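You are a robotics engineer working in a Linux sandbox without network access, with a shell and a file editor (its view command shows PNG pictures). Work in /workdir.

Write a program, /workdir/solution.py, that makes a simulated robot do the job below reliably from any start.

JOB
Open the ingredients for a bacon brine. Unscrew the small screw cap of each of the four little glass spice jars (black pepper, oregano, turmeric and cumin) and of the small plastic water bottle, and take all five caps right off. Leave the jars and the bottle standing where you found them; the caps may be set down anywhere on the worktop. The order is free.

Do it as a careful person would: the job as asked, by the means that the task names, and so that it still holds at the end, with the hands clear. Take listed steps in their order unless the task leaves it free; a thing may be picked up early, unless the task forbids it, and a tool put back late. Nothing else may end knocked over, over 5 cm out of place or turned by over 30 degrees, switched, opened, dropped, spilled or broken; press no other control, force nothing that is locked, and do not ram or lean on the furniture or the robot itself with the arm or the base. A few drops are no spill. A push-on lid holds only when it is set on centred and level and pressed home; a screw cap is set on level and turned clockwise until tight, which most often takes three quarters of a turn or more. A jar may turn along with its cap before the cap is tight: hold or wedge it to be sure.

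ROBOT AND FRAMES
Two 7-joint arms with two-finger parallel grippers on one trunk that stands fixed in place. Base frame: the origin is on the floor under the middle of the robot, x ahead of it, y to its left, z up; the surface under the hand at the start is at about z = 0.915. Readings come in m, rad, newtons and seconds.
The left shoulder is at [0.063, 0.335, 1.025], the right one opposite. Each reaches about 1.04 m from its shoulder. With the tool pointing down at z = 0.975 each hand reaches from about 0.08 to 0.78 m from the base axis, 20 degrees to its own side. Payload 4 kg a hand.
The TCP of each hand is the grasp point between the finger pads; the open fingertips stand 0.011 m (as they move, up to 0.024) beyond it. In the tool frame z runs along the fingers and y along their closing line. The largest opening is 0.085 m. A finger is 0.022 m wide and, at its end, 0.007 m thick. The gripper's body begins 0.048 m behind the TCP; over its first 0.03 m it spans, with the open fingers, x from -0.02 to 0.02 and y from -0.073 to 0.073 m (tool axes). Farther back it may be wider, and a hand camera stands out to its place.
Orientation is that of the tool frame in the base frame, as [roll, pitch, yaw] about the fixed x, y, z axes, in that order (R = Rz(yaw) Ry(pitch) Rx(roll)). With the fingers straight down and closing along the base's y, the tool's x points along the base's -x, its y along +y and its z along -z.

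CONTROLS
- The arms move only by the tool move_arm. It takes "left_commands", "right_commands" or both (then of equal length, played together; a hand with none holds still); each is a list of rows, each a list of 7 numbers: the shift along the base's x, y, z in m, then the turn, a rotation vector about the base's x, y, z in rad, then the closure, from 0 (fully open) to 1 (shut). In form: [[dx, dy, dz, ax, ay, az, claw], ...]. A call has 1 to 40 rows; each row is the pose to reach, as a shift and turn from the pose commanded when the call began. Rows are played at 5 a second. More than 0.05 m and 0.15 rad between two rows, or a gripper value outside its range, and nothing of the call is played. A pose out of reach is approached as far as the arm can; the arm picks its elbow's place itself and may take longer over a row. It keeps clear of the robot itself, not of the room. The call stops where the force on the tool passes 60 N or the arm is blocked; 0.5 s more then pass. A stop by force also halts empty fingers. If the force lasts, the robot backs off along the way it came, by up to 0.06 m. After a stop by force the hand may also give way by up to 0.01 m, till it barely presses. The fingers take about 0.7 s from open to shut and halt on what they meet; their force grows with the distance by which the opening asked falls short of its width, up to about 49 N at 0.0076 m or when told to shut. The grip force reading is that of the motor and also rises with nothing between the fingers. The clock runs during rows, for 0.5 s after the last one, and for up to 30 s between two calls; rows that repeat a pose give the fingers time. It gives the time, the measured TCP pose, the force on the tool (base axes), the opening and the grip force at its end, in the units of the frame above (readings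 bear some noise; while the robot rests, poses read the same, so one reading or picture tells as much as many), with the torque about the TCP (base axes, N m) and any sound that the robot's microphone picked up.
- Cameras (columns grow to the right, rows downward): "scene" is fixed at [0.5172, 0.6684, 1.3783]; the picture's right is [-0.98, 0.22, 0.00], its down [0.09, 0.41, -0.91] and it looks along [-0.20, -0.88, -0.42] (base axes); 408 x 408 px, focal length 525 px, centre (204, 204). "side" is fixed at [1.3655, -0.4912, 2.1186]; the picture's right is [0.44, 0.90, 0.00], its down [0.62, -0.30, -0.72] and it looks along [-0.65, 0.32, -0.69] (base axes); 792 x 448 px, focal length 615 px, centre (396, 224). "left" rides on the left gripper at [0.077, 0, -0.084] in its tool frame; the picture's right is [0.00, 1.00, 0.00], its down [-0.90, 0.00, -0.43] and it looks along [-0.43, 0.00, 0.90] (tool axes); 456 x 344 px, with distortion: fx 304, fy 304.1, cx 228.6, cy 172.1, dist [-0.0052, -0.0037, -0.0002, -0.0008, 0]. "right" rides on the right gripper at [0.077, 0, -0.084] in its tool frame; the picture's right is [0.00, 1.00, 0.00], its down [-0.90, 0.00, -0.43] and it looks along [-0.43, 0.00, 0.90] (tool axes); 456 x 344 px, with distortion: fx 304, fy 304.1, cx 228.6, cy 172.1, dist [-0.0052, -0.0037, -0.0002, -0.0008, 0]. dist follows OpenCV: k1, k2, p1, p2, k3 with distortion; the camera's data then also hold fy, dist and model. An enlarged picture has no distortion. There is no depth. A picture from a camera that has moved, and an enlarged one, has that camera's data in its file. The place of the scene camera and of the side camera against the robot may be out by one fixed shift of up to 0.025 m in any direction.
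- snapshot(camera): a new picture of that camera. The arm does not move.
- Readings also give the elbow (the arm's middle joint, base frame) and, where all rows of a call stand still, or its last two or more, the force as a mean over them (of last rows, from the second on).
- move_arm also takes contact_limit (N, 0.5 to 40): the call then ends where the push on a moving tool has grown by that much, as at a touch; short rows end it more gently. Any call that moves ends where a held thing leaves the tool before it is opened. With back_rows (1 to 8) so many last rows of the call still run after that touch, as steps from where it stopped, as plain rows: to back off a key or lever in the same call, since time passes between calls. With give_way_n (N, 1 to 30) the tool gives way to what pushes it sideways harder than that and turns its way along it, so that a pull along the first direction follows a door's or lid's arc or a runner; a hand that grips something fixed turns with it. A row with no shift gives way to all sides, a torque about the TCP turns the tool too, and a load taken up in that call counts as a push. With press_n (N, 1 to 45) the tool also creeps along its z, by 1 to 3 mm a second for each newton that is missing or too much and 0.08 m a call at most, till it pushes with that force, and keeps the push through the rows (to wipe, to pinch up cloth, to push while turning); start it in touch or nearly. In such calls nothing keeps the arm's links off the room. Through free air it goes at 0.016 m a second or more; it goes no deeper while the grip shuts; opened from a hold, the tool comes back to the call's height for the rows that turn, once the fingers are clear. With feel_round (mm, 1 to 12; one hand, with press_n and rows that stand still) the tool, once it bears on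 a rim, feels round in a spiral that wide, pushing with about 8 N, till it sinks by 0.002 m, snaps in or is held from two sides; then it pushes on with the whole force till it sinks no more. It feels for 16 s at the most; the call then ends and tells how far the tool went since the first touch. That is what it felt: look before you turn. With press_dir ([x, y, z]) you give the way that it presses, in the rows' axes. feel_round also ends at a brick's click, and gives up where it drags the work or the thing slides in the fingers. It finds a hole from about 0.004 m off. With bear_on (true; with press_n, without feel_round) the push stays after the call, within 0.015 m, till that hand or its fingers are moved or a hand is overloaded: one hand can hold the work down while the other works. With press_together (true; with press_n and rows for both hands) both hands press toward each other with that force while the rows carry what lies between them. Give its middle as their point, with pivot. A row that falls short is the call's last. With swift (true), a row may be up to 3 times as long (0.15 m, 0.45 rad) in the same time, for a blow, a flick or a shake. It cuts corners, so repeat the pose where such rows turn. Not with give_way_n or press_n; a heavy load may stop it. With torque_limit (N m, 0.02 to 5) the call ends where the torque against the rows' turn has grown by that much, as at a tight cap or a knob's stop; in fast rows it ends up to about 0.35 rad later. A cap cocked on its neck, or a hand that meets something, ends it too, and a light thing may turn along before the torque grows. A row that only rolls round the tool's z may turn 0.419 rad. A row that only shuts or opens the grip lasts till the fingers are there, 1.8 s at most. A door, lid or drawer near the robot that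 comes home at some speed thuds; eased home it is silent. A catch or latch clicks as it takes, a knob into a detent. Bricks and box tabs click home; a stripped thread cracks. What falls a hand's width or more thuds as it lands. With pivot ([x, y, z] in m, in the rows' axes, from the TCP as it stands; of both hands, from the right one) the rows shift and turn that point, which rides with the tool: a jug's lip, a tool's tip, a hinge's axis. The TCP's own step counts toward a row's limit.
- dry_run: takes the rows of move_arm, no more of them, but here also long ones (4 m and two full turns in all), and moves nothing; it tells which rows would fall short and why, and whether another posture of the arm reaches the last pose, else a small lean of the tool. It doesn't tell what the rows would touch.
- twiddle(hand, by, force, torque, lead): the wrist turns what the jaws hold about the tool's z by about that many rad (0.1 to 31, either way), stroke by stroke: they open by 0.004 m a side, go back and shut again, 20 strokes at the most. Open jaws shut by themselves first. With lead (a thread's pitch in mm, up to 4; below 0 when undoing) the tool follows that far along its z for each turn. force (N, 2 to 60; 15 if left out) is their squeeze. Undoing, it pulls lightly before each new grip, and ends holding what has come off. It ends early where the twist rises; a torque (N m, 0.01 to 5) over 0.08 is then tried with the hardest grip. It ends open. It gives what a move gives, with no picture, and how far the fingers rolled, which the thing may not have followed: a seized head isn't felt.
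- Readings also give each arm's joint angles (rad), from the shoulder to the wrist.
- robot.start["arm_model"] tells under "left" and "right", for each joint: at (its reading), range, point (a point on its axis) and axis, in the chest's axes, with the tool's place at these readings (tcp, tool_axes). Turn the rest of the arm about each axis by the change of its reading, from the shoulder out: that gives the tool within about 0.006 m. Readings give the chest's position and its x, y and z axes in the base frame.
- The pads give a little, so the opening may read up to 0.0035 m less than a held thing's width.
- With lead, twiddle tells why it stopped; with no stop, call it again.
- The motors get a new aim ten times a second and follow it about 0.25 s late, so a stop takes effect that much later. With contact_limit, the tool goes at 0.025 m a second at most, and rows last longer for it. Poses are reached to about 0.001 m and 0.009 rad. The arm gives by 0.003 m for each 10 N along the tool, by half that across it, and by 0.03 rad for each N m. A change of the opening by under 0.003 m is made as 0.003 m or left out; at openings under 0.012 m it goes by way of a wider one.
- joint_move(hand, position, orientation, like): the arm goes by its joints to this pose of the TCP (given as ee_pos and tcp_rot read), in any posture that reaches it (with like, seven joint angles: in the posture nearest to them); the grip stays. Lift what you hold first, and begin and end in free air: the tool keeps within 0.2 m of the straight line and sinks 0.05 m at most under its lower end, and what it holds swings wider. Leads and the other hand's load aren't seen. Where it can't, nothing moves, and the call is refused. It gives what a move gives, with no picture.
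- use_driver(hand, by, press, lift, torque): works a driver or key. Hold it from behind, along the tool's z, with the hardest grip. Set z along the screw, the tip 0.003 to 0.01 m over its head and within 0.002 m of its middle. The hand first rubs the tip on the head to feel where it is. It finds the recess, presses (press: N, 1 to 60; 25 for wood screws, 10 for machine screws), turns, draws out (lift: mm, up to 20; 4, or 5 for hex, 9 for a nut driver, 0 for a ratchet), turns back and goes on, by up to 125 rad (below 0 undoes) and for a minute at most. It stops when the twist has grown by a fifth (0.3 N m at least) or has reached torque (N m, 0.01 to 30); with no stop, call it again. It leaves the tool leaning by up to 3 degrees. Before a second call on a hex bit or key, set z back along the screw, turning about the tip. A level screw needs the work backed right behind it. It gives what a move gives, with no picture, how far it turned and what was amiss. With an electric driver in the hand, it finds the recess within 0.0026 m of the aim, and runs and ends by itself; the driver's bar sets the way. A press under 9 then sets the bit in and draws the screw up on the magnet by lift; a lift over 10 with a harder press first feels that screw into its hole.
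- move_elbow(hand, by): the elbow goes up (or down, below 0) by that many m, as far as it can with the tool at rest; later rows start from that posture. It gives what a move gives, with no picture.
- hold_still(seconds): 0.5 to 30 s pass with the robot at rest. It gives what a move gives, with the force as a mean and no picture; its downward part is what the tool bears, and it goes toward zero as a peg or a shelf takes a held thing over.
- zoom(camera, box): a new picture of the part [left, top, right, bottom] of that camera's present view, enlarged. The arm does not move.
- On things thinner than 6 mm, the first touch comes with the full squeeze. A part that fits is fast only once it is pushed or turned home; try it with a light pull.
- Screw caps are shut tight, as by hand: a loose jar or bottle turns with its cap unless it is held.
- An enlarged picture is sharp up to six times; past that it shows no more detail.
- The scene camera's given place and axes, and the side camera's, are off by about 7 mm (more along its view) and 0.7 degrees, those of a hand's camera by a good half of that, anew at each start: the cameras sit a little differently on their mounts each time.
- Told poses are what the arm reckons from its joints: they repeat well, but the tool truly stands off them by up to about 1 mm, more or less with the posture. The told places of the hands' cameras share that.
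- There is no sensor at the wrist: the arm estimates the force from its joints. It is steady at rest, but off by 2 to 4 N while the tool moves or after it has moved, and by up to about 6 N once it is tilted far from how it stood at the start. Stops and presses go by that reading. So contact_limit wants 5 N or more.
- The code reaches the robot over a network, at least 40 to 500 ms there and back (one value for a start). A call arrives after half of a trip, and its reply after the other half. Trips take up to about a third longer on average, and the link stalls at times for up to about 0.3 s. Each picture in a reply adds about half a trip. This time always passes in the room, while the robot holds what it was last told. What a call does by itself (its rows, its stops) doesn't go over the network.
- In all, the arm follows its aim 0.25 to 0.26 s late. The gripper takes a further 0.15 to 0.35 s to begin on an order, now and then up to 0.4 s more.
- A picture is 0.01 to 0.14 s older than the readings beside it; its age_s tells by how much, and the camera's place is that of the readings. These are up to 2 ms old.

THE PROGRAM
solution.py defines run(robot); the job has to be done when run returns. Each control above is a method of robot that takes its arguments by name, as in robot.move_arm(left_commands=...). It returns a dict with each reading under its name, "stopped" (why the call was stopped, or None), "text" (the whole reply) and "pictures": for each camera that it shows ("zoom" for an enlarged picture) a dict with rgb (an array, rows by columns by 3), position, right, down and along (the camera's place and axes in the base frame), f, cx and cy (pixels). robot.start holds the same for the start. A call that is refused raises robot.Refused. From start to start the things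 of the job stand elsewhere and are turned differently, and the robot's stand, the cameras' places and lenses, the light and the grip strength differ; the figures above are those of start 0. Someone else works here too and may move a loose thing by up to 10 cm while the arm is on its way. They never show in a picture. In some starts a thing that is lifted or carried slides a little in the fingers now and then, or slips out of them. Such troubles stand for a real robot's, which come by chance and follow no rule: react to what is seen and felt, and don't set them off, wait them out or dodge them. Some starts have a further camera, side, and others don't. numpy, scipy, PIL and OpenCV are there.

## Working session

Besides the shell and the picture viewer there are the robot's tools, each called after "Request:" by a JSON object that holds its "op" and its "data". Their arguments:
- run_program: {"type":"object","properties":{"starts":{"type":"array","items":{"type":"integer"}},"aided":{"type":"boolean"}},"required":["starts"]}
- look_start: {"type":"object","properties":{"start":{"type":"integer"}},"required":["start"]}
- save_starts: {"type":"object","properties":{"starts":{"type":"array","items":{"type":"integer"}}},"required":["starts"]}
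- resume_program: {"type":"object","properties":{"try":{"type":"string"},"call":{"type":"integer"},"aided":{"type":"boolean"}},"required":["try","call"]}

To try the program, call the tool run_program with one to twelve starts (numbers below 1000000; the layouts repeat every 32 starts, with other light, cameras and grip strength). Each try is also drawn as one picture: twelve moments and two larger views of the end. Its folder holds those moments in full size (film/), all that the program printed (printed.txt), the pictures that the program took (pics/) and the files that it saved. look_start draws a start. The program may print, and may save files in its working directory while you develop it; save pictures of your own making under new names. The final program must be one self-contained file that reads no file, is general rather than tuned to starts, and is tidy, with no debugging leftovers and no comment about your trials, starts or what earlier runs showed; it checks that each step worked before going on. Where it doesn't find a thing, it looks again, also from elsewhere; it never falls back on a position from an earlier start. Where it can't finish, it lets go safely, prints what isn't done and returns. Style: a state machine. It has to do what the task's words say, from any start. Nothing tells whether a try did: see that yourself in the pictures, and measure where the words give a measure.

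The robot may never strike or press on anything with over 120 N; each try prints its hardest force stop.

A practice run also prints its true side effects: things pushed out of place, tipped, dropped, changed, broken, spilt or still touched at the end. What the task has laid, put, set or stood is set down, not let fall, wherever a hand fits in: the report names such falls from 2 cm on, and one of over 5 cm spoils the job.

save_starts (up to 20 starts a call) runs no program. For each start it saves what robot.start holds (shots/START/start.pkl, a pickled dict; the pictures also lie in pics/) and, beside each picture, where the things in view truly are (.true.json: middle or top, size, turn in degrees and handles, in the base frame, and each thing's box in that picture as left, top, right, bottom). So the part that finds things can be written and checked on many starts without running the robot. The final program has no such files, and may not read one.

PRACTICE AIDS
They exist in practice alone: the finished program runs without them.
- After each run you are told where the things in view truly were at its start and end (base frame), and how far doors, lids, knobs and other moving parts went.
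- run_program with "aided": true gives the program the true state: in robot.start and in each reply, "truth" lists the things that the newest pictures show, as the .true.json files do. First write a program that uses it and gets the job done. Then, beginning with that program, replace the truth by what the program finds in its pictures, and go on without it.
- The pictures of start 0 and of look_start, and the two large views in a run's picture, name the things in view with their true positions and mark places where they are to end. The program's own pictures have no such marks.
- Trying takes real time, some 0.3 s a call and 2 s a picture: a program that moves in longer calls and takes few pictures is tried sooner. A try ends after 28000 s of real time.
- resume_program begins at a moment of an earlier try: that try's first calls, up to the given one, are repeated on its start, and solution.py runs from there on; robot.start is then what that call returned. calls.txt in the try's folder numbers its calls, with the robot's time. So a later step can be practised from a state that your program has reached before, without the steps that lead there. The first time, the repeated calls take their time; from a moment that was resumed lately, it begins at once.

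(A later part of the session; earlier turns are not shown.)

View /workdir/dev/m.png

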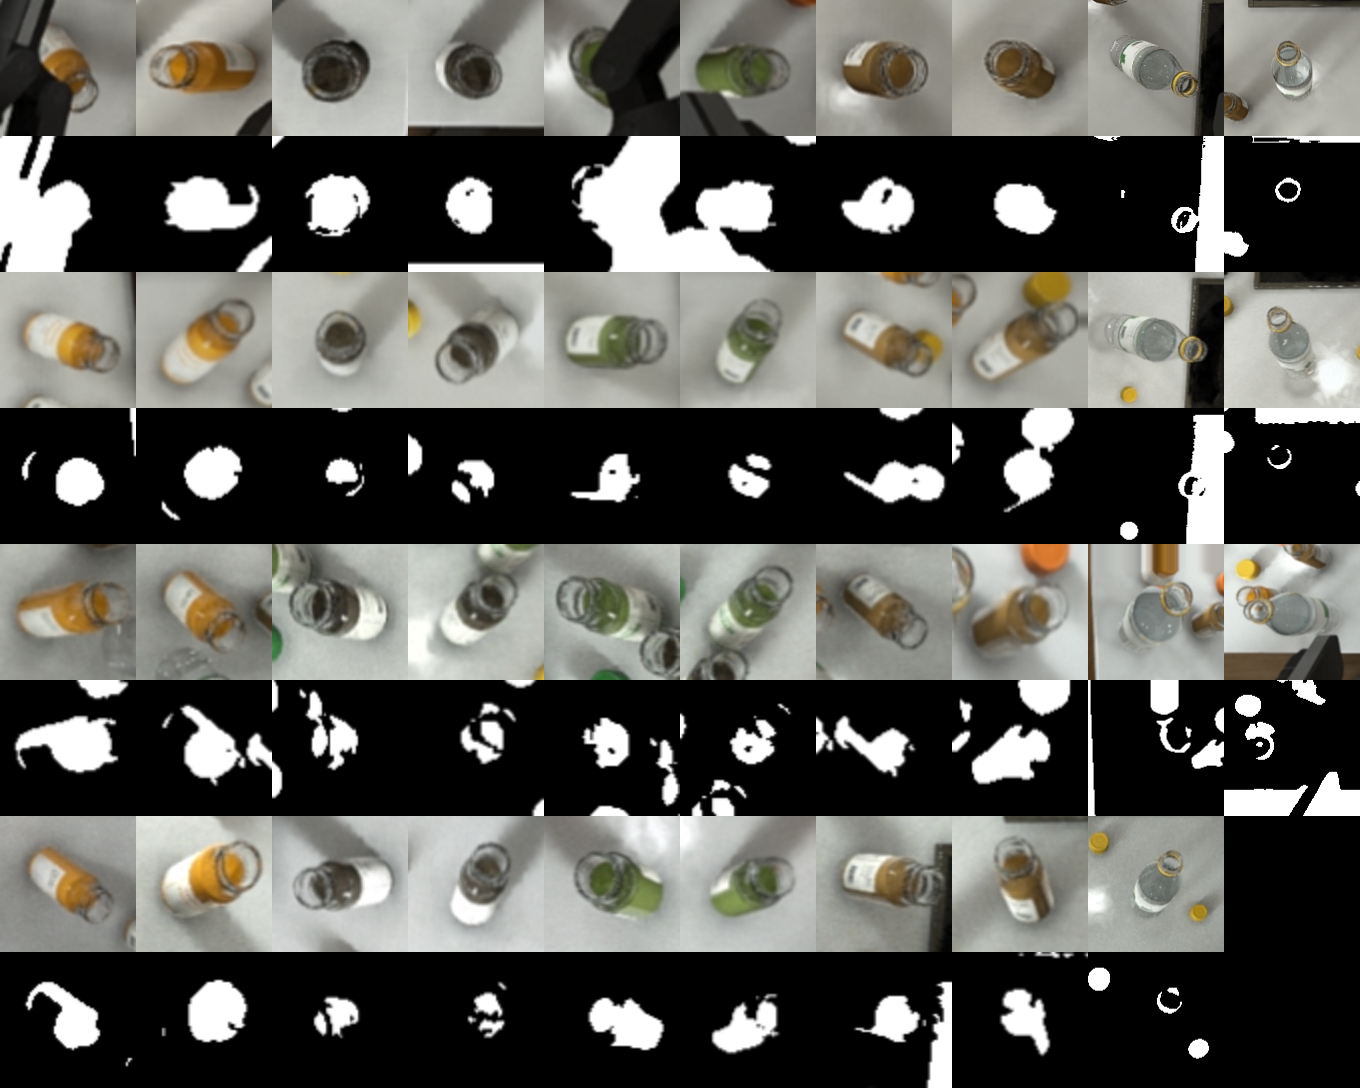

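```bash
cd /workdir; wc -l src/*.py; cat dev/build.sh; cat src/p0_head.py src/p3_see.py
```

```text
   80 src/p0_head.py
   95 src/p1_kin.py
   79 src/p2_model.py
  254 src/p3_see.py
  157 src/p4_plan.py
  152 src/p5_plan2.py
  107 src/p6_drive.py
  432 src/p7_job.py
 1356 total
#!/bin/bash
cd /workdir; cat src/p*.py > dev/lib.py; cp dev/lib.py solution.py
[ "$1" = final ] || cat dev/log.py >> solution.py
python3 -c "import solution"
"""Unscrews the caps of four spice jars and a water bottle and sets them down on the worktop.

One hand holds each container from the side while the other turns its cap from above. The hand
cameras find the caps and the free worktop, and a model of both arms picks grips that clear
everything else. The job runs as a state machine (class Job). Units are m, rad and N.
"""
from dataclasses import dataclass, field
from functools import lru_cache
from heapq import heappop, heappush
from itertools import islice, product

import cv2
import numpy as np
from scipy import ndimage
from scipy.optimize import least_squares
from scipy.spatial import cKDTree
from scipy.spatial.transform import Rotation

HANDS = ("left", "right")
OTHER = {"left": "right", "right": "left"}
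SIDE = {"left": 1.0, "right": -1.0}
UP = np.array([0.0, 0.0, 1.0])
TABLE_Z = 0.915
FULL_OPEN = 0.0853
CAMERA_PLACE = np.array([0.077, 0.0, -0.084])
CAMERA_AXES = Rotation.from_euler("zy", [np.pi / 2, -0.4445]).as_matrix()


@dataclass(frozen=True)
class Grip:
    """How the holding hand takes a container from the side."""
    tilt: float
    camera_below: bool
    height: float
    setback: float


@dataclass(frozen=True)
class Kind:
    """The shape of a container; heights count from the worktop."""
    name: str
    count: int
    colours: tuple
    width: float
    cap_width: float
    cap_foot: float
    cap_top: float
    outline: tuple
    grips: tuple


JAR = Kind("spice jar", 4, ("yellow", "orange", "green"), 0.043, 0.039, 0.085, 0.103, ((0.022, 0.104),),
           (Grip(0.30, False, 0.042, 0.003), Grip(0.42, False, 0.036, 0.008), Grip(0.62, True, 0.036, 0.008)))
BOTTLE = Kind("water bottle", 1, ("yellow",), 0.064, 0.032, 0.203, 0.216, ((0.032, 0.17), (0.025, 0.19), (0.017, 0.217)),
              (Grip(0.30, False, 0.085, 0.008), Grip(0.30, False, 0.13, 0.008), Grip(0.52, True, 0.085, 0.008)))
KINDS = (JAR, BOTTLE)


@dataclass(eq=False)
class Thing:
    """A container or a loose cap, by the point where it stands on the worktop."""
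    kind: Kind
    colour: str
    place: np.ndarray
    loose_cap: bool = False
    opened: bool = False
    attempts: int = 0
    home: np.ndarray = None
    name: object = field(default_factory=object)
    track: list = field(default_factory=list)

    def __str__(self):
        return f"{self.kind.name} with the {self.colour} cap at {np.round(self.place[:2], 2).tolist()}"

    def cylinders(self):
        outline = self.kind.outline
        if self.loose_cap:
            outline = ((self.kind.cap_width / 2, self.kind.cap_top - self.kind.cap_foot),)
        return [(*self.place[:2], radius, TABLE_Z + height) for radius, height in outline]


# ---------------------------------------------------------------- seeing

# Per cap colour: the range of hues in degrees, and the least chroma against the worktop's white.
CAP_COLOURS = {"orange": (8.0, 30.0, 0.22), "yellow": (39.5, 64.0, 0.26), "green": (104.0, 155.0, 0.07)}
WORK_AREA = np.array([[0.15, -0.62], [0.88, 0.62]])


class Shot:
    """A hand camera's picture, freed of distortion and balanced on the worktop's white."""

    def __init__(self, hand, picture, opening):
        self.hand, self.opening = hand, opening
        self.told_eye = np.array(picture["position"], float)
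        self.told_axes = np.column_stack([picture["right"], picture["down"], picture["along"]])
        self.eye, self.axes = self.told_eye, self.told_axes
        self.lens = np.array([[picture["f"], 0, picture["cx"] - 0.5],
                              [0, picture.get("fy", picture["f"]), picture["cy"] - 0.5], [0, 0, 1.0]])
        rgb = cv2.undistort(np.ascontiguousarray(picture["rgb"]), self.lens,
                            np.array(picture.get("dist", np.zeros(5)), float))
        rgb = cv2.GaussianBlur(rgb.astype(np.float32), (0, 0), 0.7)
        least, most = rgb.min(2), rgb.max(2)
        pale = (least >= 0.75 * np.percentile(least, 90)) & (most < 252)
        rgb /= np.maximum(np.median(rgb[pale], axis=0), 1.0) if pale.any() else 255.0
        self.hue, self.saturation, self.value = cv2.split(cv2.cvtColor(rgb, cv2.COLOR_RGB2HSV))

    def correct(self, error):
        """Allows for the camera's shift and turn on its mount, given in its own axes."""
        self.eye, self.axes = self.told_eye + self.told_axes @ error[:3], self.told_axes @ turn(error[3:])

    def project(self, points):
        seen = (points - self.eye) @ self.axes @ self.lens.T
        return seen[..., :2] / np.maximum(seen[..., 2:], 1e-4)

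    def ray(self, pixel):
        return np.linalg.solve(self.lens, [*pixel, 1.0])

    def point_at(self, pixel, z):
        way = self.axes @ self.ray(pixel)
        return self.eye + way * (z - self.eye[2]) / min(way[2], -1e-3)

    def sample(self, image, pixels):
        """The image at the pixels; 0 outside it."""
        return ndimage.map_coordinates(image, [pixels[..., 1], pixels[..., 0]], order=1, output=float)

    def unhidden(self):
        """1 where the picture shows the room rather than the hand's own fingers."""
        clear = np.zeros(self.hue.shape, np.uint8)
        clear[3:-3, 3:-3] = 1
        seen = (hand_shape(round(self.opening, 3))[:, :3] - CAMERA_PLACE) @ CAMERA_AXES
        seen = seen[seen[:, 2] > 0.03]
        for (column, row, _), depth in zip(seen @ self.lens.T / seen[:, 2:], seen[:, 2]):
            cv2.circle(clear, (int(column), int(row)), int(0.011 * self.lens[0, 0] / depth), 0, -1)
        return clear

    def tint(self, colour):
        """How strongly each pixel has a cap colour; above 1 it counts as that colour."""
        low, high, least = CAP_COLOURS[colour]
        in_range = np.clip(np.minimum(self.hue - low, high - self.hue) / 3.0 + 0.5, 0, 1)
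        return in_range * (self.saturation > 0.2) * self.saturation * self.value / least


@dataclass(eq=False)
class Sighting:
    """One reading of a coloured patch as a cap of some kind, on its container or lying loose."""
    hand: str
    eye: np.ndarray
    axes: np.ndarray
    ray: np.ndarray
    kind: Kind
    colour: str
    loose_cap: bool
    merit: float
    patch: object
    place: np.ndarray


def cap_height(kind, loose_cap):
    """The z of a cap's middle."""
    return TABLE_Z + (kind.cap_top + kind.cap_foot) / 2 - loose_cap * kind.cap_foot


def cap_outline(shot, kind, middle):
    """Evenly spaced pixels round a cap's silhouette, and the outward normals there."""
    ring = np.array([heading(angle) for angle in np.arange(32) * np.pi / 16])
    radius, half = kind.cap_width / 2, (kind.cap_top - kind.cap_foot) / 2
    points = np.vstack([ring * (radius - inset) + middle + z * UP
                        for inset, z in ((0.0, -half), (0.0, half - 0.002), (0.002, half))])
    hull = cv2.convexHull(shot.project(points).astype(np.float32))[:, 0]
    hull = np.vstack([hull, hull[:1]])
    length = np.append(0, np.cumsum(np.linalg.norm(np.diff(hull, axis=0), axis=1)))
    marks = np.linspace(0, length[-1], 48, endpoint=False)
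    outline = np.column_stack([np.interp(marks, length, hull[:, 0]), np.interp(marks, length, hull[:, 1])])
    normals = (np.roll(outline, -1, axis=0) - np.roll(outline, 1, axis=0)) @ [[0, -1], [1, 0]]
    normals *= np.sign((normals * (outline - outline.mean(0))).sum())
    return outline, normals / np.maximum(np.linalg.norm(normals, axis=1, keepdims=True), 1e-9)


def inside(outline):
    middle = outline.mean(0)
    return np.vstack([middle + (outline - middle) * share for share in (0.25, 0.5, 0.75)])


def fit_cap(shot, tint, kind, z, pixel):
    """Fits a cap's silhouette at height z to the edges round a pixel: its pixel and merit, or None."""
    for scope in (0.45, 0.3, 0.2, 0.2):
        outline, normals = cap_outline(shot, kind, shot.point_at(pixel, z))
        size = np.linalg.norm(outline - outline.mean(0), axis=1).mean()
        steps = np.arange(-scope * size - 4, scope * size + 4.1, 0.5)
        profile = shot.sample(tint, outline[:, None] + steps[:, None] * normals[:, None])
        fall = profile[:, 3:-7] - profile[:, 7:-3]
        fall *= (profile[:, :-10] > 0.8) & (profile[:, 10:] < 0.55 * profile[:, :-10])
        offsets, weights = steps[5:-5][fall.argmax(1)], (fall.max(1) > 0.3).astype(float)
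        found, design = weights > 0, np.column_stack([normals, np.ones(len(normals))])
        if found.mean() < 0.45:
            return None
        tolerance = 0.9 + 0.03 * size
        for _ in range(6):
            shift = np.linalg.solve((design.T * weights) @ design + 0.01 * np.eye(3), (design.T * weights) @ offsets)
            misses = offsets - design @ shift
            weights = found / (1 + (misses / tolerance) ** 2) ** 2
        pixel = pixel + shift[:2]
    support = np.mean(found & (np.abs(misses) < tolerance))
    filled = np.mean(shot.sample(tint, inside(outline)) > 0.7)
    oversize = abs(shift[2]) / (0.5 + 0.04 * size)
    if support < 0.55 or filled < 0.8 or oversize > 2.0:
        return None
    return pixel, support * filled - 0.1 * oversize ** 2


def sight_caps(shot):
    """Every way in which the coloured patches of a picture can be read as caps."""
    sightings = []
    for colour in CAP_COLOURS:
        tint = shot.tint(colour)
        mask = cv2.morphologyEx((tint > 1).astype(np.uint8), cv2.MORPH_CLOSE, np.ones((3, 3), np.uint8))
        depth = cv2.distanceTransform(ndimage.binary_fill_holes(mask).astype(np.uint8), cv2.DIST_L2, 5)
        for _ in range(12):
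            row, column = np.unravel_index(depth.argmax(), depth.shape)
            radius, pixel, patch = float(depth[row, column]), np.array([column, row], float), object()
            if radius < 4:
                break
            cv2.circle(depth, (int(column), int(row)), int(1.3 * radius) + 1, 0, -1)
            for kind, loose_cap in product([kind for kind in KINDS if colour in kind.colours], (False, True)):
                z = cap_height(kind, loose_cap)
                middle = shot.point_at(pixel, z)
                expected = shot.lens[0, 0] * kind.cap_width / 2 / max((middle - shot.eye) @ shot.axes[:, 2], 0.03)
                in_area = np.all((WORK_AREA[0] < middle[:2]) & (middle[:2] < WORK_AREA[1]))
                fit = in_area and 0.55 < radius / expected < 1.4 and fit_cap(shot, tint, kind, z, pixel)
                if fit:
                    place = shot.point_at(fit[0], z) + (TABLE_Z - z) * UP
                    sightings.append(Sighting(shot.hand, shot.told_eye, shot.told_axes, shot.ray(fit[0]),
                                              kind, colour, loose_cap, fit[1], patch, place))
    return sightings


def matching(sightings, thing, tolerance):
    """The sightings that may be of a thing (or of the thing that another sighting shows)."""
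    return [seen for seen in sightings
            if (seen.kind, seen.colour, seen.loose_cap) == (thing.kind, thing.colour, thing.loose_cap)
            and np.linalg.norm(seen.place - thing.place) < tolerance]


def gather(sightings, tolerance):
    """Groups sightings into things: only the right reading of a cap falls on one place from all sides."""
    things = []
    while sightings:
        groups = [list({id(seen.eye): seen for seen in matching(sightings, seed, tolerance)}.values())
                  for seed in sightings]
        group = max(groups, key=lambda members: sum(seen.merit for seen in members))
        if len(group) < 2 or sum(seen.merit for seen in group) < 1.2:
            break
        first, used = group[0], {seen.patch for seen in group}
        thing = Thing(first.kind, first.colour, np.median([seen.place for seen in group], axis=0), first.loose_cap,
                      track=group)
        if all(np.linalg.norm(thing.place - other.place) > 0.025 for other in things):
            things.append(thing)
        sightings = [seen for seen in sightings if seen.patch not in used]
    return things


class Calibration:
    """Finds how the hand cameras sit on their mounts from caps that were seen from several sides."""
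    SPREAD = np.array([0.004] * 3 + [0.007] * 3)

    def __init__(self):
        self.errors = {hand: np.zeros(6) for hand in HANDS}
        self.tracks = []

    def refine(self, things):
        """Updates the cameras' errors, and with them the places of the things that have sightings."""
        things = [thing for thing in things if thing.track]
        self.tracks += [thing.track for thing in things if not any(thing.track is known for known in self.tracks)]
        sightings = [seen for track in self.tracks for seen in track]
        if not sightings:
            return
        owner = np.repeat(np.arange(len(self.tracks)), [len(track) for track in self.tracks])
        hand, eye, axes, ray, z = (np.array(column) for column in zip(*[
            (HANDS.index(seen.hand), seen.eye, seen.axes, seen.ray, cap_height(seen.kind, seen.loose_cap))
            for seen in sightings]))

        def locate(scaled):
            error = (scaled.reshape(2, 6) * self.SPREAD)[hand]
            start = eye + (axes @ error[:, :3, None])[..., 0]
            way = (axes @ turn(error[:, 3:]) @ ray[..., None])[..., 0]
            travel = way * ((z - start[:, 2]) / way[:, 2])[:, None]
            places, weight = (start + travel)[:, :2], 1 / (0.0022 * np.linalg.norm(travel, axis=1))
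            means = np.column_stack([np.bincount(owner, weight ** 2 * axis) for axis in places.T])
            means /= np.bincount(owner, weight ** 2)[:, None]
            return means, np.append((places - means[owner]) * weight[:, None], scaled)

        guess = np.concatenate([self.errors[name] / self.SPREAD for name in HANDS])
        best = least_squares(lambda scaled: locate(scaled)[1], guess, loss="soft_l1", f_scale=1.5).x
        self.errors = dict(zip(HANDS, best.reshape(2, 6) * self.SPREAD))
        for track, mean in zip(self.tracks, locate(best)[0]):
            for thing in things:
                if thing.track is track:
                    thing.place = np.append(mean, TABLE_Z)


class Worktop:
    """A map of the bare, white worktop. What else lies beyond its front edge is low clutter."""
    CLUTTER_HEIGHT = 0.09
    CELL = 0.005
    CORNER = np.array([0.0, -0.8])
    SHAPE = (220, 320)

    def __init__(self, shots):
        cells = np.moveaxis(np.indices(self.SHAPE), 0, -1) * self.CELL + self.CORNER
        points = np.dstack([cells, np.full(self.SHAPE, TABLE_Z)])
        views, white = np.zeros(self.SHAPE), np.zeros(self.SHAPE)
        for shot in shots:
            pixels, clear = shot.project(points), shot.unhidden()
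            views += shot.sample(clear, pixels)
            white += shot.sample(clear * ((shot.value > 0.42) & (shot.saturation < 0.2)), pixels)
        covered = np.pad(white <= 0.4 * views, 8, constant_values=True)
        labels, _ = ndimage.label(~ndimage.binary_opening(covered, np.ones((16, 16)), border_value=1)[8:-8, 8:-8])
        bare = labels == np.bincount(labels[labels > 0], minlength=2).argmax() if labels.any() else labels > 0
        front = max(np.median(bare.argmax(0)[bare.any(0)]) if bare.any() else 0, WORK_AREA[0, 0] / self.CELL)
        clutter = ~bare & (np.arange(self.SHAPE[0]) > front + 6)[:, None]
        bare[:int(front)] = False
        self.rim_distance = ndimage.distance_transform_edt(bare) * self.CELL
        self.clutter_distance = (ndimage.distance_transform_edt(~clutter) - 0.5) * self.CELL

    def look_up(self, table, points):
        index = np.clip(np.round((points[:, :2] - self.CORNER) / self.CELL).astype(int), 0, np.array(self.SHAPE) - 1)
        return table[index[:, 0], index[:, 1]]

    def to_rim(self, points):
        return self.look_up(self.rim_distance, points)

    def to_clutter(self, points):
        return self.look_up(self.clutter_distance, points)
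```

```bash
cd /workdir; cat src/p7_job.py
```

```text
# ---------------------------------------------------------------- the job

# Views for the left hand, mirrored for the right one: the eye, its target and the picture's down.
SURVEY_VIEWS = (((0.35, 0.19, 1.42), (0.52, 0.28, 0.95), (0.0, 1.0, 0.0)),
                ((0.43, 0.34, 1.49), (0.52, 0.33, 0.95), (-1.0, 0.0, 0.0)),
                ((0.36, 0.30, 1.42), (0.52, 0.08, 0.95), (-0.3, -1.0, 0.0)))
SEARCH_VIEWS = (((0.52, 0.22, 1.42), (0.56, 0.02, 0.95), (-1.0, -0.6, 0.0)),
                ((0.54, 0.36, 1.43), (0.64, 0.38, 0.95), (-1.0, 0.0, 0.0)),
                ((0.33, 0.40, 1.45), (0.38, 0.36, 0.95), (-1.0, 0.5, 0.0)))
FREEING_TURN = 5.2
MOST_TURN = 20.0
THREAD_RISE = 0.004
TEST_PULL = 0.005
MOST_ATTEMPTS = 6


class Job:
    """The state machine. Each state is a method that returns the next state, or None at the end."""

    def __init__(self, robot):
        self.robot, self.driver = robot, Driver(robot)
        self.arms = self.driver.arms
        self.calibration = Calibration()
        self.worktop = Worktop([])
        self.things, self.barred = [], set()
        self.thing = self.plan = self.roll = None
        self.way_out = {hand: None for hand in HANDS}
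        self.surveys = self.setbacks = 0
        self.checked = False

    def run(self):
        state = self.survey
        while state:
            try:
                state = state()
            except (Setback, self.robot.Refused) as trouble:
                print(f"{state.__name__}: {trouble}")
                self.setbacks += 1
                state = self.finish if self.setbacks > 25 or state == self.recover else self.recover

    # -- states

    def survey(self):
        """Finds all caps and the bare worktop, from more sides if some are missing."""
        shots = []
        for views in (SURVEY_VIEWS, SEARCH_VIEWS):
            shots += self.look_round(views)
            found = self.find_things(shots)
            if len(self.merged(found)) >= 2 * sum(thing.opened for thing in self.things) + self.still_shut():
                break
        self.things = self.merged(found)
        if not self.surveys:
            self.worktop = Worktop(shots)
        self.surveys += 1
        self.checked = True
        return self.choose

    def choose(self):
        """Picks the next container, the most crowded first, and plans how to open it."""
        for thing in self.containers():
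            if thing.home is not None and thing.attempts < MOST_ATTEMPTS + 3 and (
                    thing.opened or thing.attempts >= MOST_ATTEMPTS):
                self.thing = thing
                return self.put_back
        waiting = [thing for thing in self.containers() if not thing.opened and thing.attempts < MOST_ATTEMPTS]
        if not waiting:
            return self.finish if self.checked else self.survey
        self.thing = min(waiting, key=lambda thing: (thing.home is None, thing.attempts, self.elbow_room(thing)))
        self.plan = next((plan for plan in plan_openings(self.arms, self.worktop, self.things, self.thing)
                          if plan.key not in self.barred), None)
        if self.plan and (self.plan.score >= FAIR_SCORE or self.thing.home is not None):
            return self.approach
        return self.make_room

    def make_room(self):
        """Shifts a hemmed-in container a little, to where both hands get at it."""
        thing = self.thing
        spot = plan_work_place(self.arms, self.worktop, self.things, thing)
        if spot is None:
            if self.plan:
                return self.approach
            thing.attempts += 1
            raise Setback(f"no way found to get at the {thing}")
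        self.shift(thing, spot)
        return self.choose

    def put_back(self):
        """Returns a shifted container to where it stood."""
        self.thing.attempts += 1
        self.shift(self.thing, self.thing.home)
        self.thing.home = None
        return self.choose

    def approach(self):
        """Brings the holder down beside the container while the other hand watches that nothing has moved."""
        plan, driver = self.plan, self.driver
        holder, kind = plan.holder, plan.thing.kind
        plan.thing.attempts += 1
        self.checked = False
        postures = self.arms[holder].inverse(plan.hold_poses())[0][:, plan.branch]
        self.barred.add(plan.key)
        driver.set_opening(holder, hold_opening(kind))
        self.go(holder, postures[0])
        self.watch_from(plan.turner, plan.thing, [Solid(arm_body(self.arms[holder], posture, hold_opening(kind)))
                                                  for posture in postures[:3]])
        if not driver.can_follow(holder, plan.hold_poses()[1:]):
            raise Setback("the holder can't get down to the container")
        self.barred.remove(plan.key)
        self.confirm()
        self.way_out[holder] = hold_opening(kind), plan.hold_poses()[:1]
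        driver.move(holder, plan.hold_poses()[1:2])
        self.confirm()
        if not driver.creep(holder, plan.hold_poses()[2]):
            raise Setback("the holder met something on its way down")
        self.confirm()
        return self.hold

    def hold(self):
        plan, driver = self.plan, self.driver
        poses = plan.hold_poses()
        self.way_out[plan.holder] = hold_opening(plan.thing.kind), poses[2::-1]
        driver.move(plan.holder, poses[3:], 0.008)
        driver.set_opening(plan.holder, 0.0)
        if not driver.holds(plan.holder, plan.thing.kind.width - 0.002):
            raise Setback("the container isn't between the holder's fingers")
        return self.centre

    def centre(self):
        """Sets the turner's open fingers round the cap, after a look from both ends of its stroke."""
        plan, driver = self.plan, self.driver
        self.barred.add(plan.key)
        self.come_over(plan.turner, plan.thing, plan.cap_pose(plan.stroke[1], LOOK_RISE))
        self.look_closely(plan.turner, plan.thing, True)
        driver.move(plan.turner, self.arc(plan.stroke[1], plan.stroke[0], LOOK_RISE, LOOK_RISE))
        self.look_closely(plan.turner, plan.thing, False)
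        self.roll = plan.stroke[0]
        driver.move(plan.turner, [plan.cap_pose(self.roll, 0.024)])
        if not driver.creep(plan.turner, plan.cap_pose(self.roll)):
            raise Setback("the turner met something on its way down")
        driver.move(plan.turner, [plan.cap_pose(self.roll)])
        return self.unscrew

    def unscrew(self):
        """Turns the cap anticlockwise, stroke by stroke, until a light pull lifts it."""
        plan, driver = self.plan, self.driver
        hand, kind, (first, last) = plan.turner, plan.thing.kind, plan.stroke
        turned = rise = 0.0
        while turned < MOST_TURN:
            driver.set_opening(hand, 0.0)
            if not (driver.holds(hand, kind.cap_width) and driver.holds(plan.holder, kind.width - 0.002)):
                raise Setback("a hand has lost its grip")
            turned += last - first
            start_rise, rise = rise, THREAD_RISE * min(1.0, turned / (1.5 * np.pi))
            driver.move(hand, self.arc(first, last, start_rise, rise), loaded=True)
            self.roll = last
            if turned >= FREEING_TURN and self.comes_off(rise):
                return self.set_down
            driver.set_opening(hand, kind.cap_width + CAP_SLACK)
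            driver.move(hand, self.arc(last, first, rise, rise), loaded=True)
            self.roll = first
        raise Setback("the cap doesn't come off")

    def set_down(self):
        """Lifts the cap clear and sets it down on a bare spot."""
        plan, driver = self.plan, self.driver
        hand, thing = plan.turner, plan.thing
        way = plan_set_down(self.arms, self.worktop, self.things, plan, self.roll, driver.solid(plan.holder))
        if way is None:
            raise Setback("no spot for the cap")
        (over, down), spot = way
        thing.opened, thing.track = True, []
        lifted = plan.cap_pose(self.roll, CARRY_RISE)
        self.carry(hand, thing.kind.cap_width, [lifted], 0.008)
        self.carry(hand, thing.kind.cap_width, [over], 0.025)
        self.way_out[hand] = thing.kind.cap_width + CAP_SLACK, [over, cruise_over(self.arms[hand], over)]
        self.carry(hand, thing.kind.cap_width, [(down[0] + 0.016 * UP, down[1])], 0.02)
        driver.creep(hand, (down[0] - 0.002 * UP, down[1]))
        if driver.pose(hand)[0][2] > down[0][2] + 0.015:
            raise Setback("the cap didn't get down to the worktop")
        cap = Thing(thing.kind, thing.colour, spot, loose_cap=True)
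        self.things.append(cap)
        driver.set_opening(hand, thing.kind.cap_width + CAP_SLACK)
        driver.move(hand, [over], 0.02)
        self.look_closely(hand, cap, True)
        return self.let_go

    def let_go(self):
        self.clear_hands()
        print(f"opened the {self.thing}")
        return self.choose

    def recover(self):
        """Clears the hands, to look afresh."""
        self.clear_hands()
        return self.survey

    def finish(self):
        """Leaves the hands clear and tells what isn't done."""
        try:
            self.clear_hands()
        except (Setback, self.robot.Refused) as trouble:
            print(f"the hands aren't clear: {trouble}")
        undone = [f"the {thing} is still shut" for thing in self.containers() if not thing.opened]
        undone += [f"the {thing} isn't back in its place" for thing in self.containers() if thing.home is not None]
        for kind in KINDS:
            missing = kind.count - sum(thing.kind is kind for thing in self.containers())
            undone += [f"{missing} x {kind.name} not found"] * (missing > 0)
        unseen = sum(thing.opened for thing in self.things) - sum(thing.loose_cap for thing in self.things)
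        undone += [f"{unseen} of the caps taken off not seen on the worktop"] * (unseen > 0)
        print("Not done: " + "; ".join(undone) if undone else "All five caps are off and lie on the worktop.")

    # -- what is known

    def containers(self):
        return [thing for thing in self.things if not thing.loose_cap]

    def still_shut(self):
        return sum(kind.count for kind in KINDS) - sum(thing.opened for thing in self.things)

    def elbow_room(self, thing):
        return min([np.linalg.norm(thing.place - other.place) for other in self.containers() if other is not thing],
                   default=1.0)

    def room(self, without=None):
        return Room(self.worktop, [thing for thing in self.things if thing is not without])

    def merged(self, found):
        """The things just found, with what is known about them, and the containers that stand open."""
        things = list(found)
        for known in self.containers():
            alike = [thing for thing in matching(found, known, 0.025 if known.opened else 0.15)]
            if alike:
                same = min(alike, key=lambda thing: np.linalg.norm(thing.place - known.place))
                same.attempts, same.home, same.name = known.attempts, known.home, known.name
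            elif known.opened:
                things.append(known)
        return things

    # -- looking

    def shoot(self, hand):
        shot = Shot(hand, self.driver.picture(hand), self.driver.opening(hand))
        shot.correct(self.calibration.errors[hand])
        return shot

    def look_round(self, views):
        shots = []
        for hand in HANDS:
            self.driver.set_opening(hand, FULL_OPEN)
            mirror = np.array([1.0, SIDE[hand], 1.0])
            postures = self.arms[hand].inverse([view_pose(*(np.array(view) * mirror)) for view in views])[0][:, 0]
            away = np.linalg.norm(postures[[0, -1]] - self.driver.joints(hand), axis=1)
            for posture in postures if away[0] < away[1] else postures[::-1]:
                self.go(hand, posture)
                shots.append(self.shoot(hand))
            self.go(hand, rest_posture(self.arms[hand], hand))
        return shots

    def find_things(self, shots):
        """The caps in some pictures; a first, rough round serves to calibrate the cameras."""
        if not self.calibration.tracks:
            self.calibration.refine(gather([seen for shot in shots for seen in sight_caps(shot)], 0.028))
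            self.calibration.tracks = []
        for shot in shots:
            shot.correct(self.calibration.errors[shot.hand])
        found = gather([seen for shot in shots for seen in sight_caps(shot)], 0.009)
        self.calibration.refine(found)
        return found

    def confirm(self):
        for hand in HANDS:
            self.confirm_from(hand)

    def confirm_from(self, hand):
        """Checks that the caps in a hand's view are where they were, and that there are no others."""
        shot = self.shoot(hand)
        sightings, clear, solids = sight_caps(shot), shot.unhidden(), [self.driver.solid(OTHER[hand])]
        explained = set()
        for thing in self.things:
            middle = thing.place + (cap_height(thing.kind, thing.loose_cap) - TABLE_Z) * UP
            pixels = inside(cap_outline(shot, thing.kind, middle)[0])
            explained.update(seen.patch for seen in matching(sightings, thing, 0.012))
            if thing.opened or shot.sample(clear, pixels).min() < 1:
                continue
            if in_sight(shot.eye, middle, solids, self.room(thing)):
                near = matching(sightings, thing, 0.006)
                thing.track += [seen for seen in near[:1] if seen.merit > 0.7]
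                if not near and np.mean(shot.sample(shot.tint(thing.colour), pixels) > 0.7) < 0.75:
                    raise Setback(f"the {thing} has moved")
        if any(seen.patch not in explained and self.is_sure(seen) for seen in sightings):
            raise Setback("something has been moved")
        self.calibration.refine(self.things)

    def is_sure(self, seen):
        """Whether one sighting alone shows a cap: a good fit, from near and from above, on the bare worktop."""
        way = seen.eye - seen.place - (cap_height(seen.kind, seen.loose_cap) - TABLE_Z) * UP
        return (seen.merit > 0.8 and np.linalg.norm(way) < 0.5 and unit(way)[2] > 0.6
                and self.worktop.to_rim(seen.place[None])[0] > 0)

    def look_closely(self, hand, thing, afresh):
        """Measures where the cap under a hand is; afresh, earlier sightings no longer count."""
        for _ in range(2):
            near = matching(sight_caps(self.shoot(hand)), thing, 0.012)
            if near:
                if afresh:
                    thing.track = []
                thing.track.append(max(near, key=lambda seen: seen.merit))
                self.calibration.refine(self.things)
                return
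        raise Setback(f"the cap of the {thing} isn't under the hand")

    # -- steps shared by the states

    def reach(self, hand, posture):
        """Takes an arm through free air to a posture, round the other arm; False if it finds no way."""
        driver, arm = self.driver, self.arms[hand]
        obstacles, barred = [self.room(), driver.solid(OTHER[hand])], []
        if np.abs(driver.joints(hand) - posture).max() < 0.03:
            return True
        for _ in range(10):
            route = plan_route(arm, driver.joints(hand), posture, rest_posture(arm, hand), driver.opening(hand),
                               obstacles, barred)
            if route is None:
                break
            if not driver.swing(hand, route[0]):
                barred.append(route[0])
            elif len(route) == 1:
                return True
            else:
                barred = []
        return False

    def rest(self, hand):
        return self.way_out[hand] is None and self.reach(hand, rest_posture(self.arms[hand], hand))

    def go(self, hand, posture):
        """Takes an arm to a posture; if the other arm is in the way, that one gives way first."""
        if not (self.reach(hand, posture) or (self.rest(OTHER[hand]) and self.reach(hand, posture))):
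            raise Setback(f"no clear way for the {hand} arm")

    def watch_from(self, hand, thing, solids):
        """Takes a hand to where it sees a container's cap past the solids, or else out of the way."""
        target = thing.place + (cap_height(thing.kind, False) - TABLE_Z) * UP
        views = plan_views(self.arms[hand], self.driver.joints(hand), target, solids, self.room(thing))
        self.driver.set_opening(hand, FULL_OPEN)
        if not (any(self.reach(hand, posture) for posture in islice(views, 4)) or self.rest(hand)):
            raise Setback(f"the {hand} arm can't get out of the way")

    def come_over(self, hand, thing, pose):
        """Takes a hand, opened for the cap, to a pose over a container."""
        cruising, opening = cruise_over(self.arms[hand], pose), thing.kind.cap_width + CAP_SLACK + 0.004
        self.driver.set_opening(hand, opening)
        self.go(hand, self.arms[hand].inverse([cruising])[0][0, 0])
        self.way_out[hand] = opening, [None, cruising]
        self.driver.move(hand, [pose])

    def arc(self, start, end, start_rise, end_rise):
        """The turner's poses on a turn about the cap's upright axis."""
        shares = np.linspace(0, 1, int(np.ceil(abs(end - start) / 0.139)) + 1)[1:]
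        return [self.plan.cap_pose(start + (end - start) * share, start_rise + (end_rise - start_rise) * share)
                for share in shares]

    def comes_off(self, rise):
        """Pulls lightly: a free cap follows all the way, one on its thread holds the hand back."""
        driver, hand = self.driver, self.plan.turner
        before = driver.pose(hand)[0][2]
        driver.follow(hand, [self.plan.cap_pose(self.roll, rise + TEST_PULL)] * 2, 0.003)
        if driver.pose(hand)[0][2] - before > 0.65 * TEST_PULL and driver.holds(hand, self.plan.thing.kind.cap_width):
            return True
        driver.move(hand, [self.plan.cap_pose(self.roll, rise)], 0.003, loaded=True)
        return False

    def carry(self, hand, width, poses, step):
        arrived = self.driver.follow(hand, poses, step)
        if not self.driver.holds(hand, width, 0.008):
            raise Setback(f"the load has slipped out of the {hand} hand")
        if not arrived:
            self.driver.move(hand, poses[-1:], step, loaded=True)

    def shift(self, thing, goal):
        """Takes a container by its top and moves it, just clear of the worktop."""
        driver, kind = self.driver, thing.kind
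        way = plan_carry(self.arms, self.worktop, self.things, thing, goal)
        if way is None:
            raise Setback(f"no way to shift the {thing}")
        hand, roll, lean = way
        self.checked = False
        self.go(OTHER[hand], rest_posture(self.arms[OTHER[hand]], OTHER[hand]))
        self.come_over(hand, thing, cap_pose(kind, thing.place, roll, lean, LOOK_RISE))
        if not thing.opened:
            self.look_closely(hand, thing, False)
        driver.move(hand, [cap_pose(kind, thing.place, roll, lean, 0.024)])
        if not driver.creep(hand, cap_pose(kind, thing.place, roll, lean)):
            raise Setback("the hand met something on its way down")
        driver.set_opening(hand, 0.0)
        width = driver.opening(hand)
        if not driver.holds(hand, kind.cap_width - 0.003, 0.007):
            raise Setback("the container isn't between the fingers")
        start, offset = thing.place, driver.pose(hand)[0] - thing.place
        thing.home, thing.track = start if thing.home is None else thing.home, []
        try:
            self.carry(hand, width, [cap_pose(kind, place, roll, lean, 0.003) for place in (start, goal)], 0.005)
            driver.follow(hand, [cap_pose(kind, goal, roll, lean)], 0.002)
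        finally:
            thing.place = np.append((driver.pose(hand)[0] - offset)[:2], TABLE_Z)
            over = cap_pose(kind, thing.place, roll, lean, LOOK_RISE)
            self.way_out[hand] = self.way_out[hand][0], [over, cruise_over(self.arms[hand], over)]
        self.withdraw(hand)

    def clear_hands(self):
        """Takes the hands out the way they came; the turner goes first, and right out of the holder's way."""
        turner = self.plan.turner if self.plan else HANDS[0]
        self.withdraw(turner)
        self.rest(turner)
        self.withdraw(OTHER[turner])

    def withdraw(self, hand):
        """Opens a hand that is down among the things and takes it out; None in its way out means straight up."""
        if self.way_out[hand] is None:
            return
        opening, poses = self.way_out[hand]
        self.driver.set_opening(hand, opening)
        point, tool = self.driver.pose(hand)
        self.driver.follow(hand, [pose or (point + 0.03 * UP, tool) for pose in poses], 0.02)
        if self.driver.pose(hand)[0][2] < poses[-1][0][2] - 0.03:
            raise Setback(f"the {hand} hand can't get clear")
        self.way_out[hand] = None


def run(robot):
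    Job(robot).run()
```

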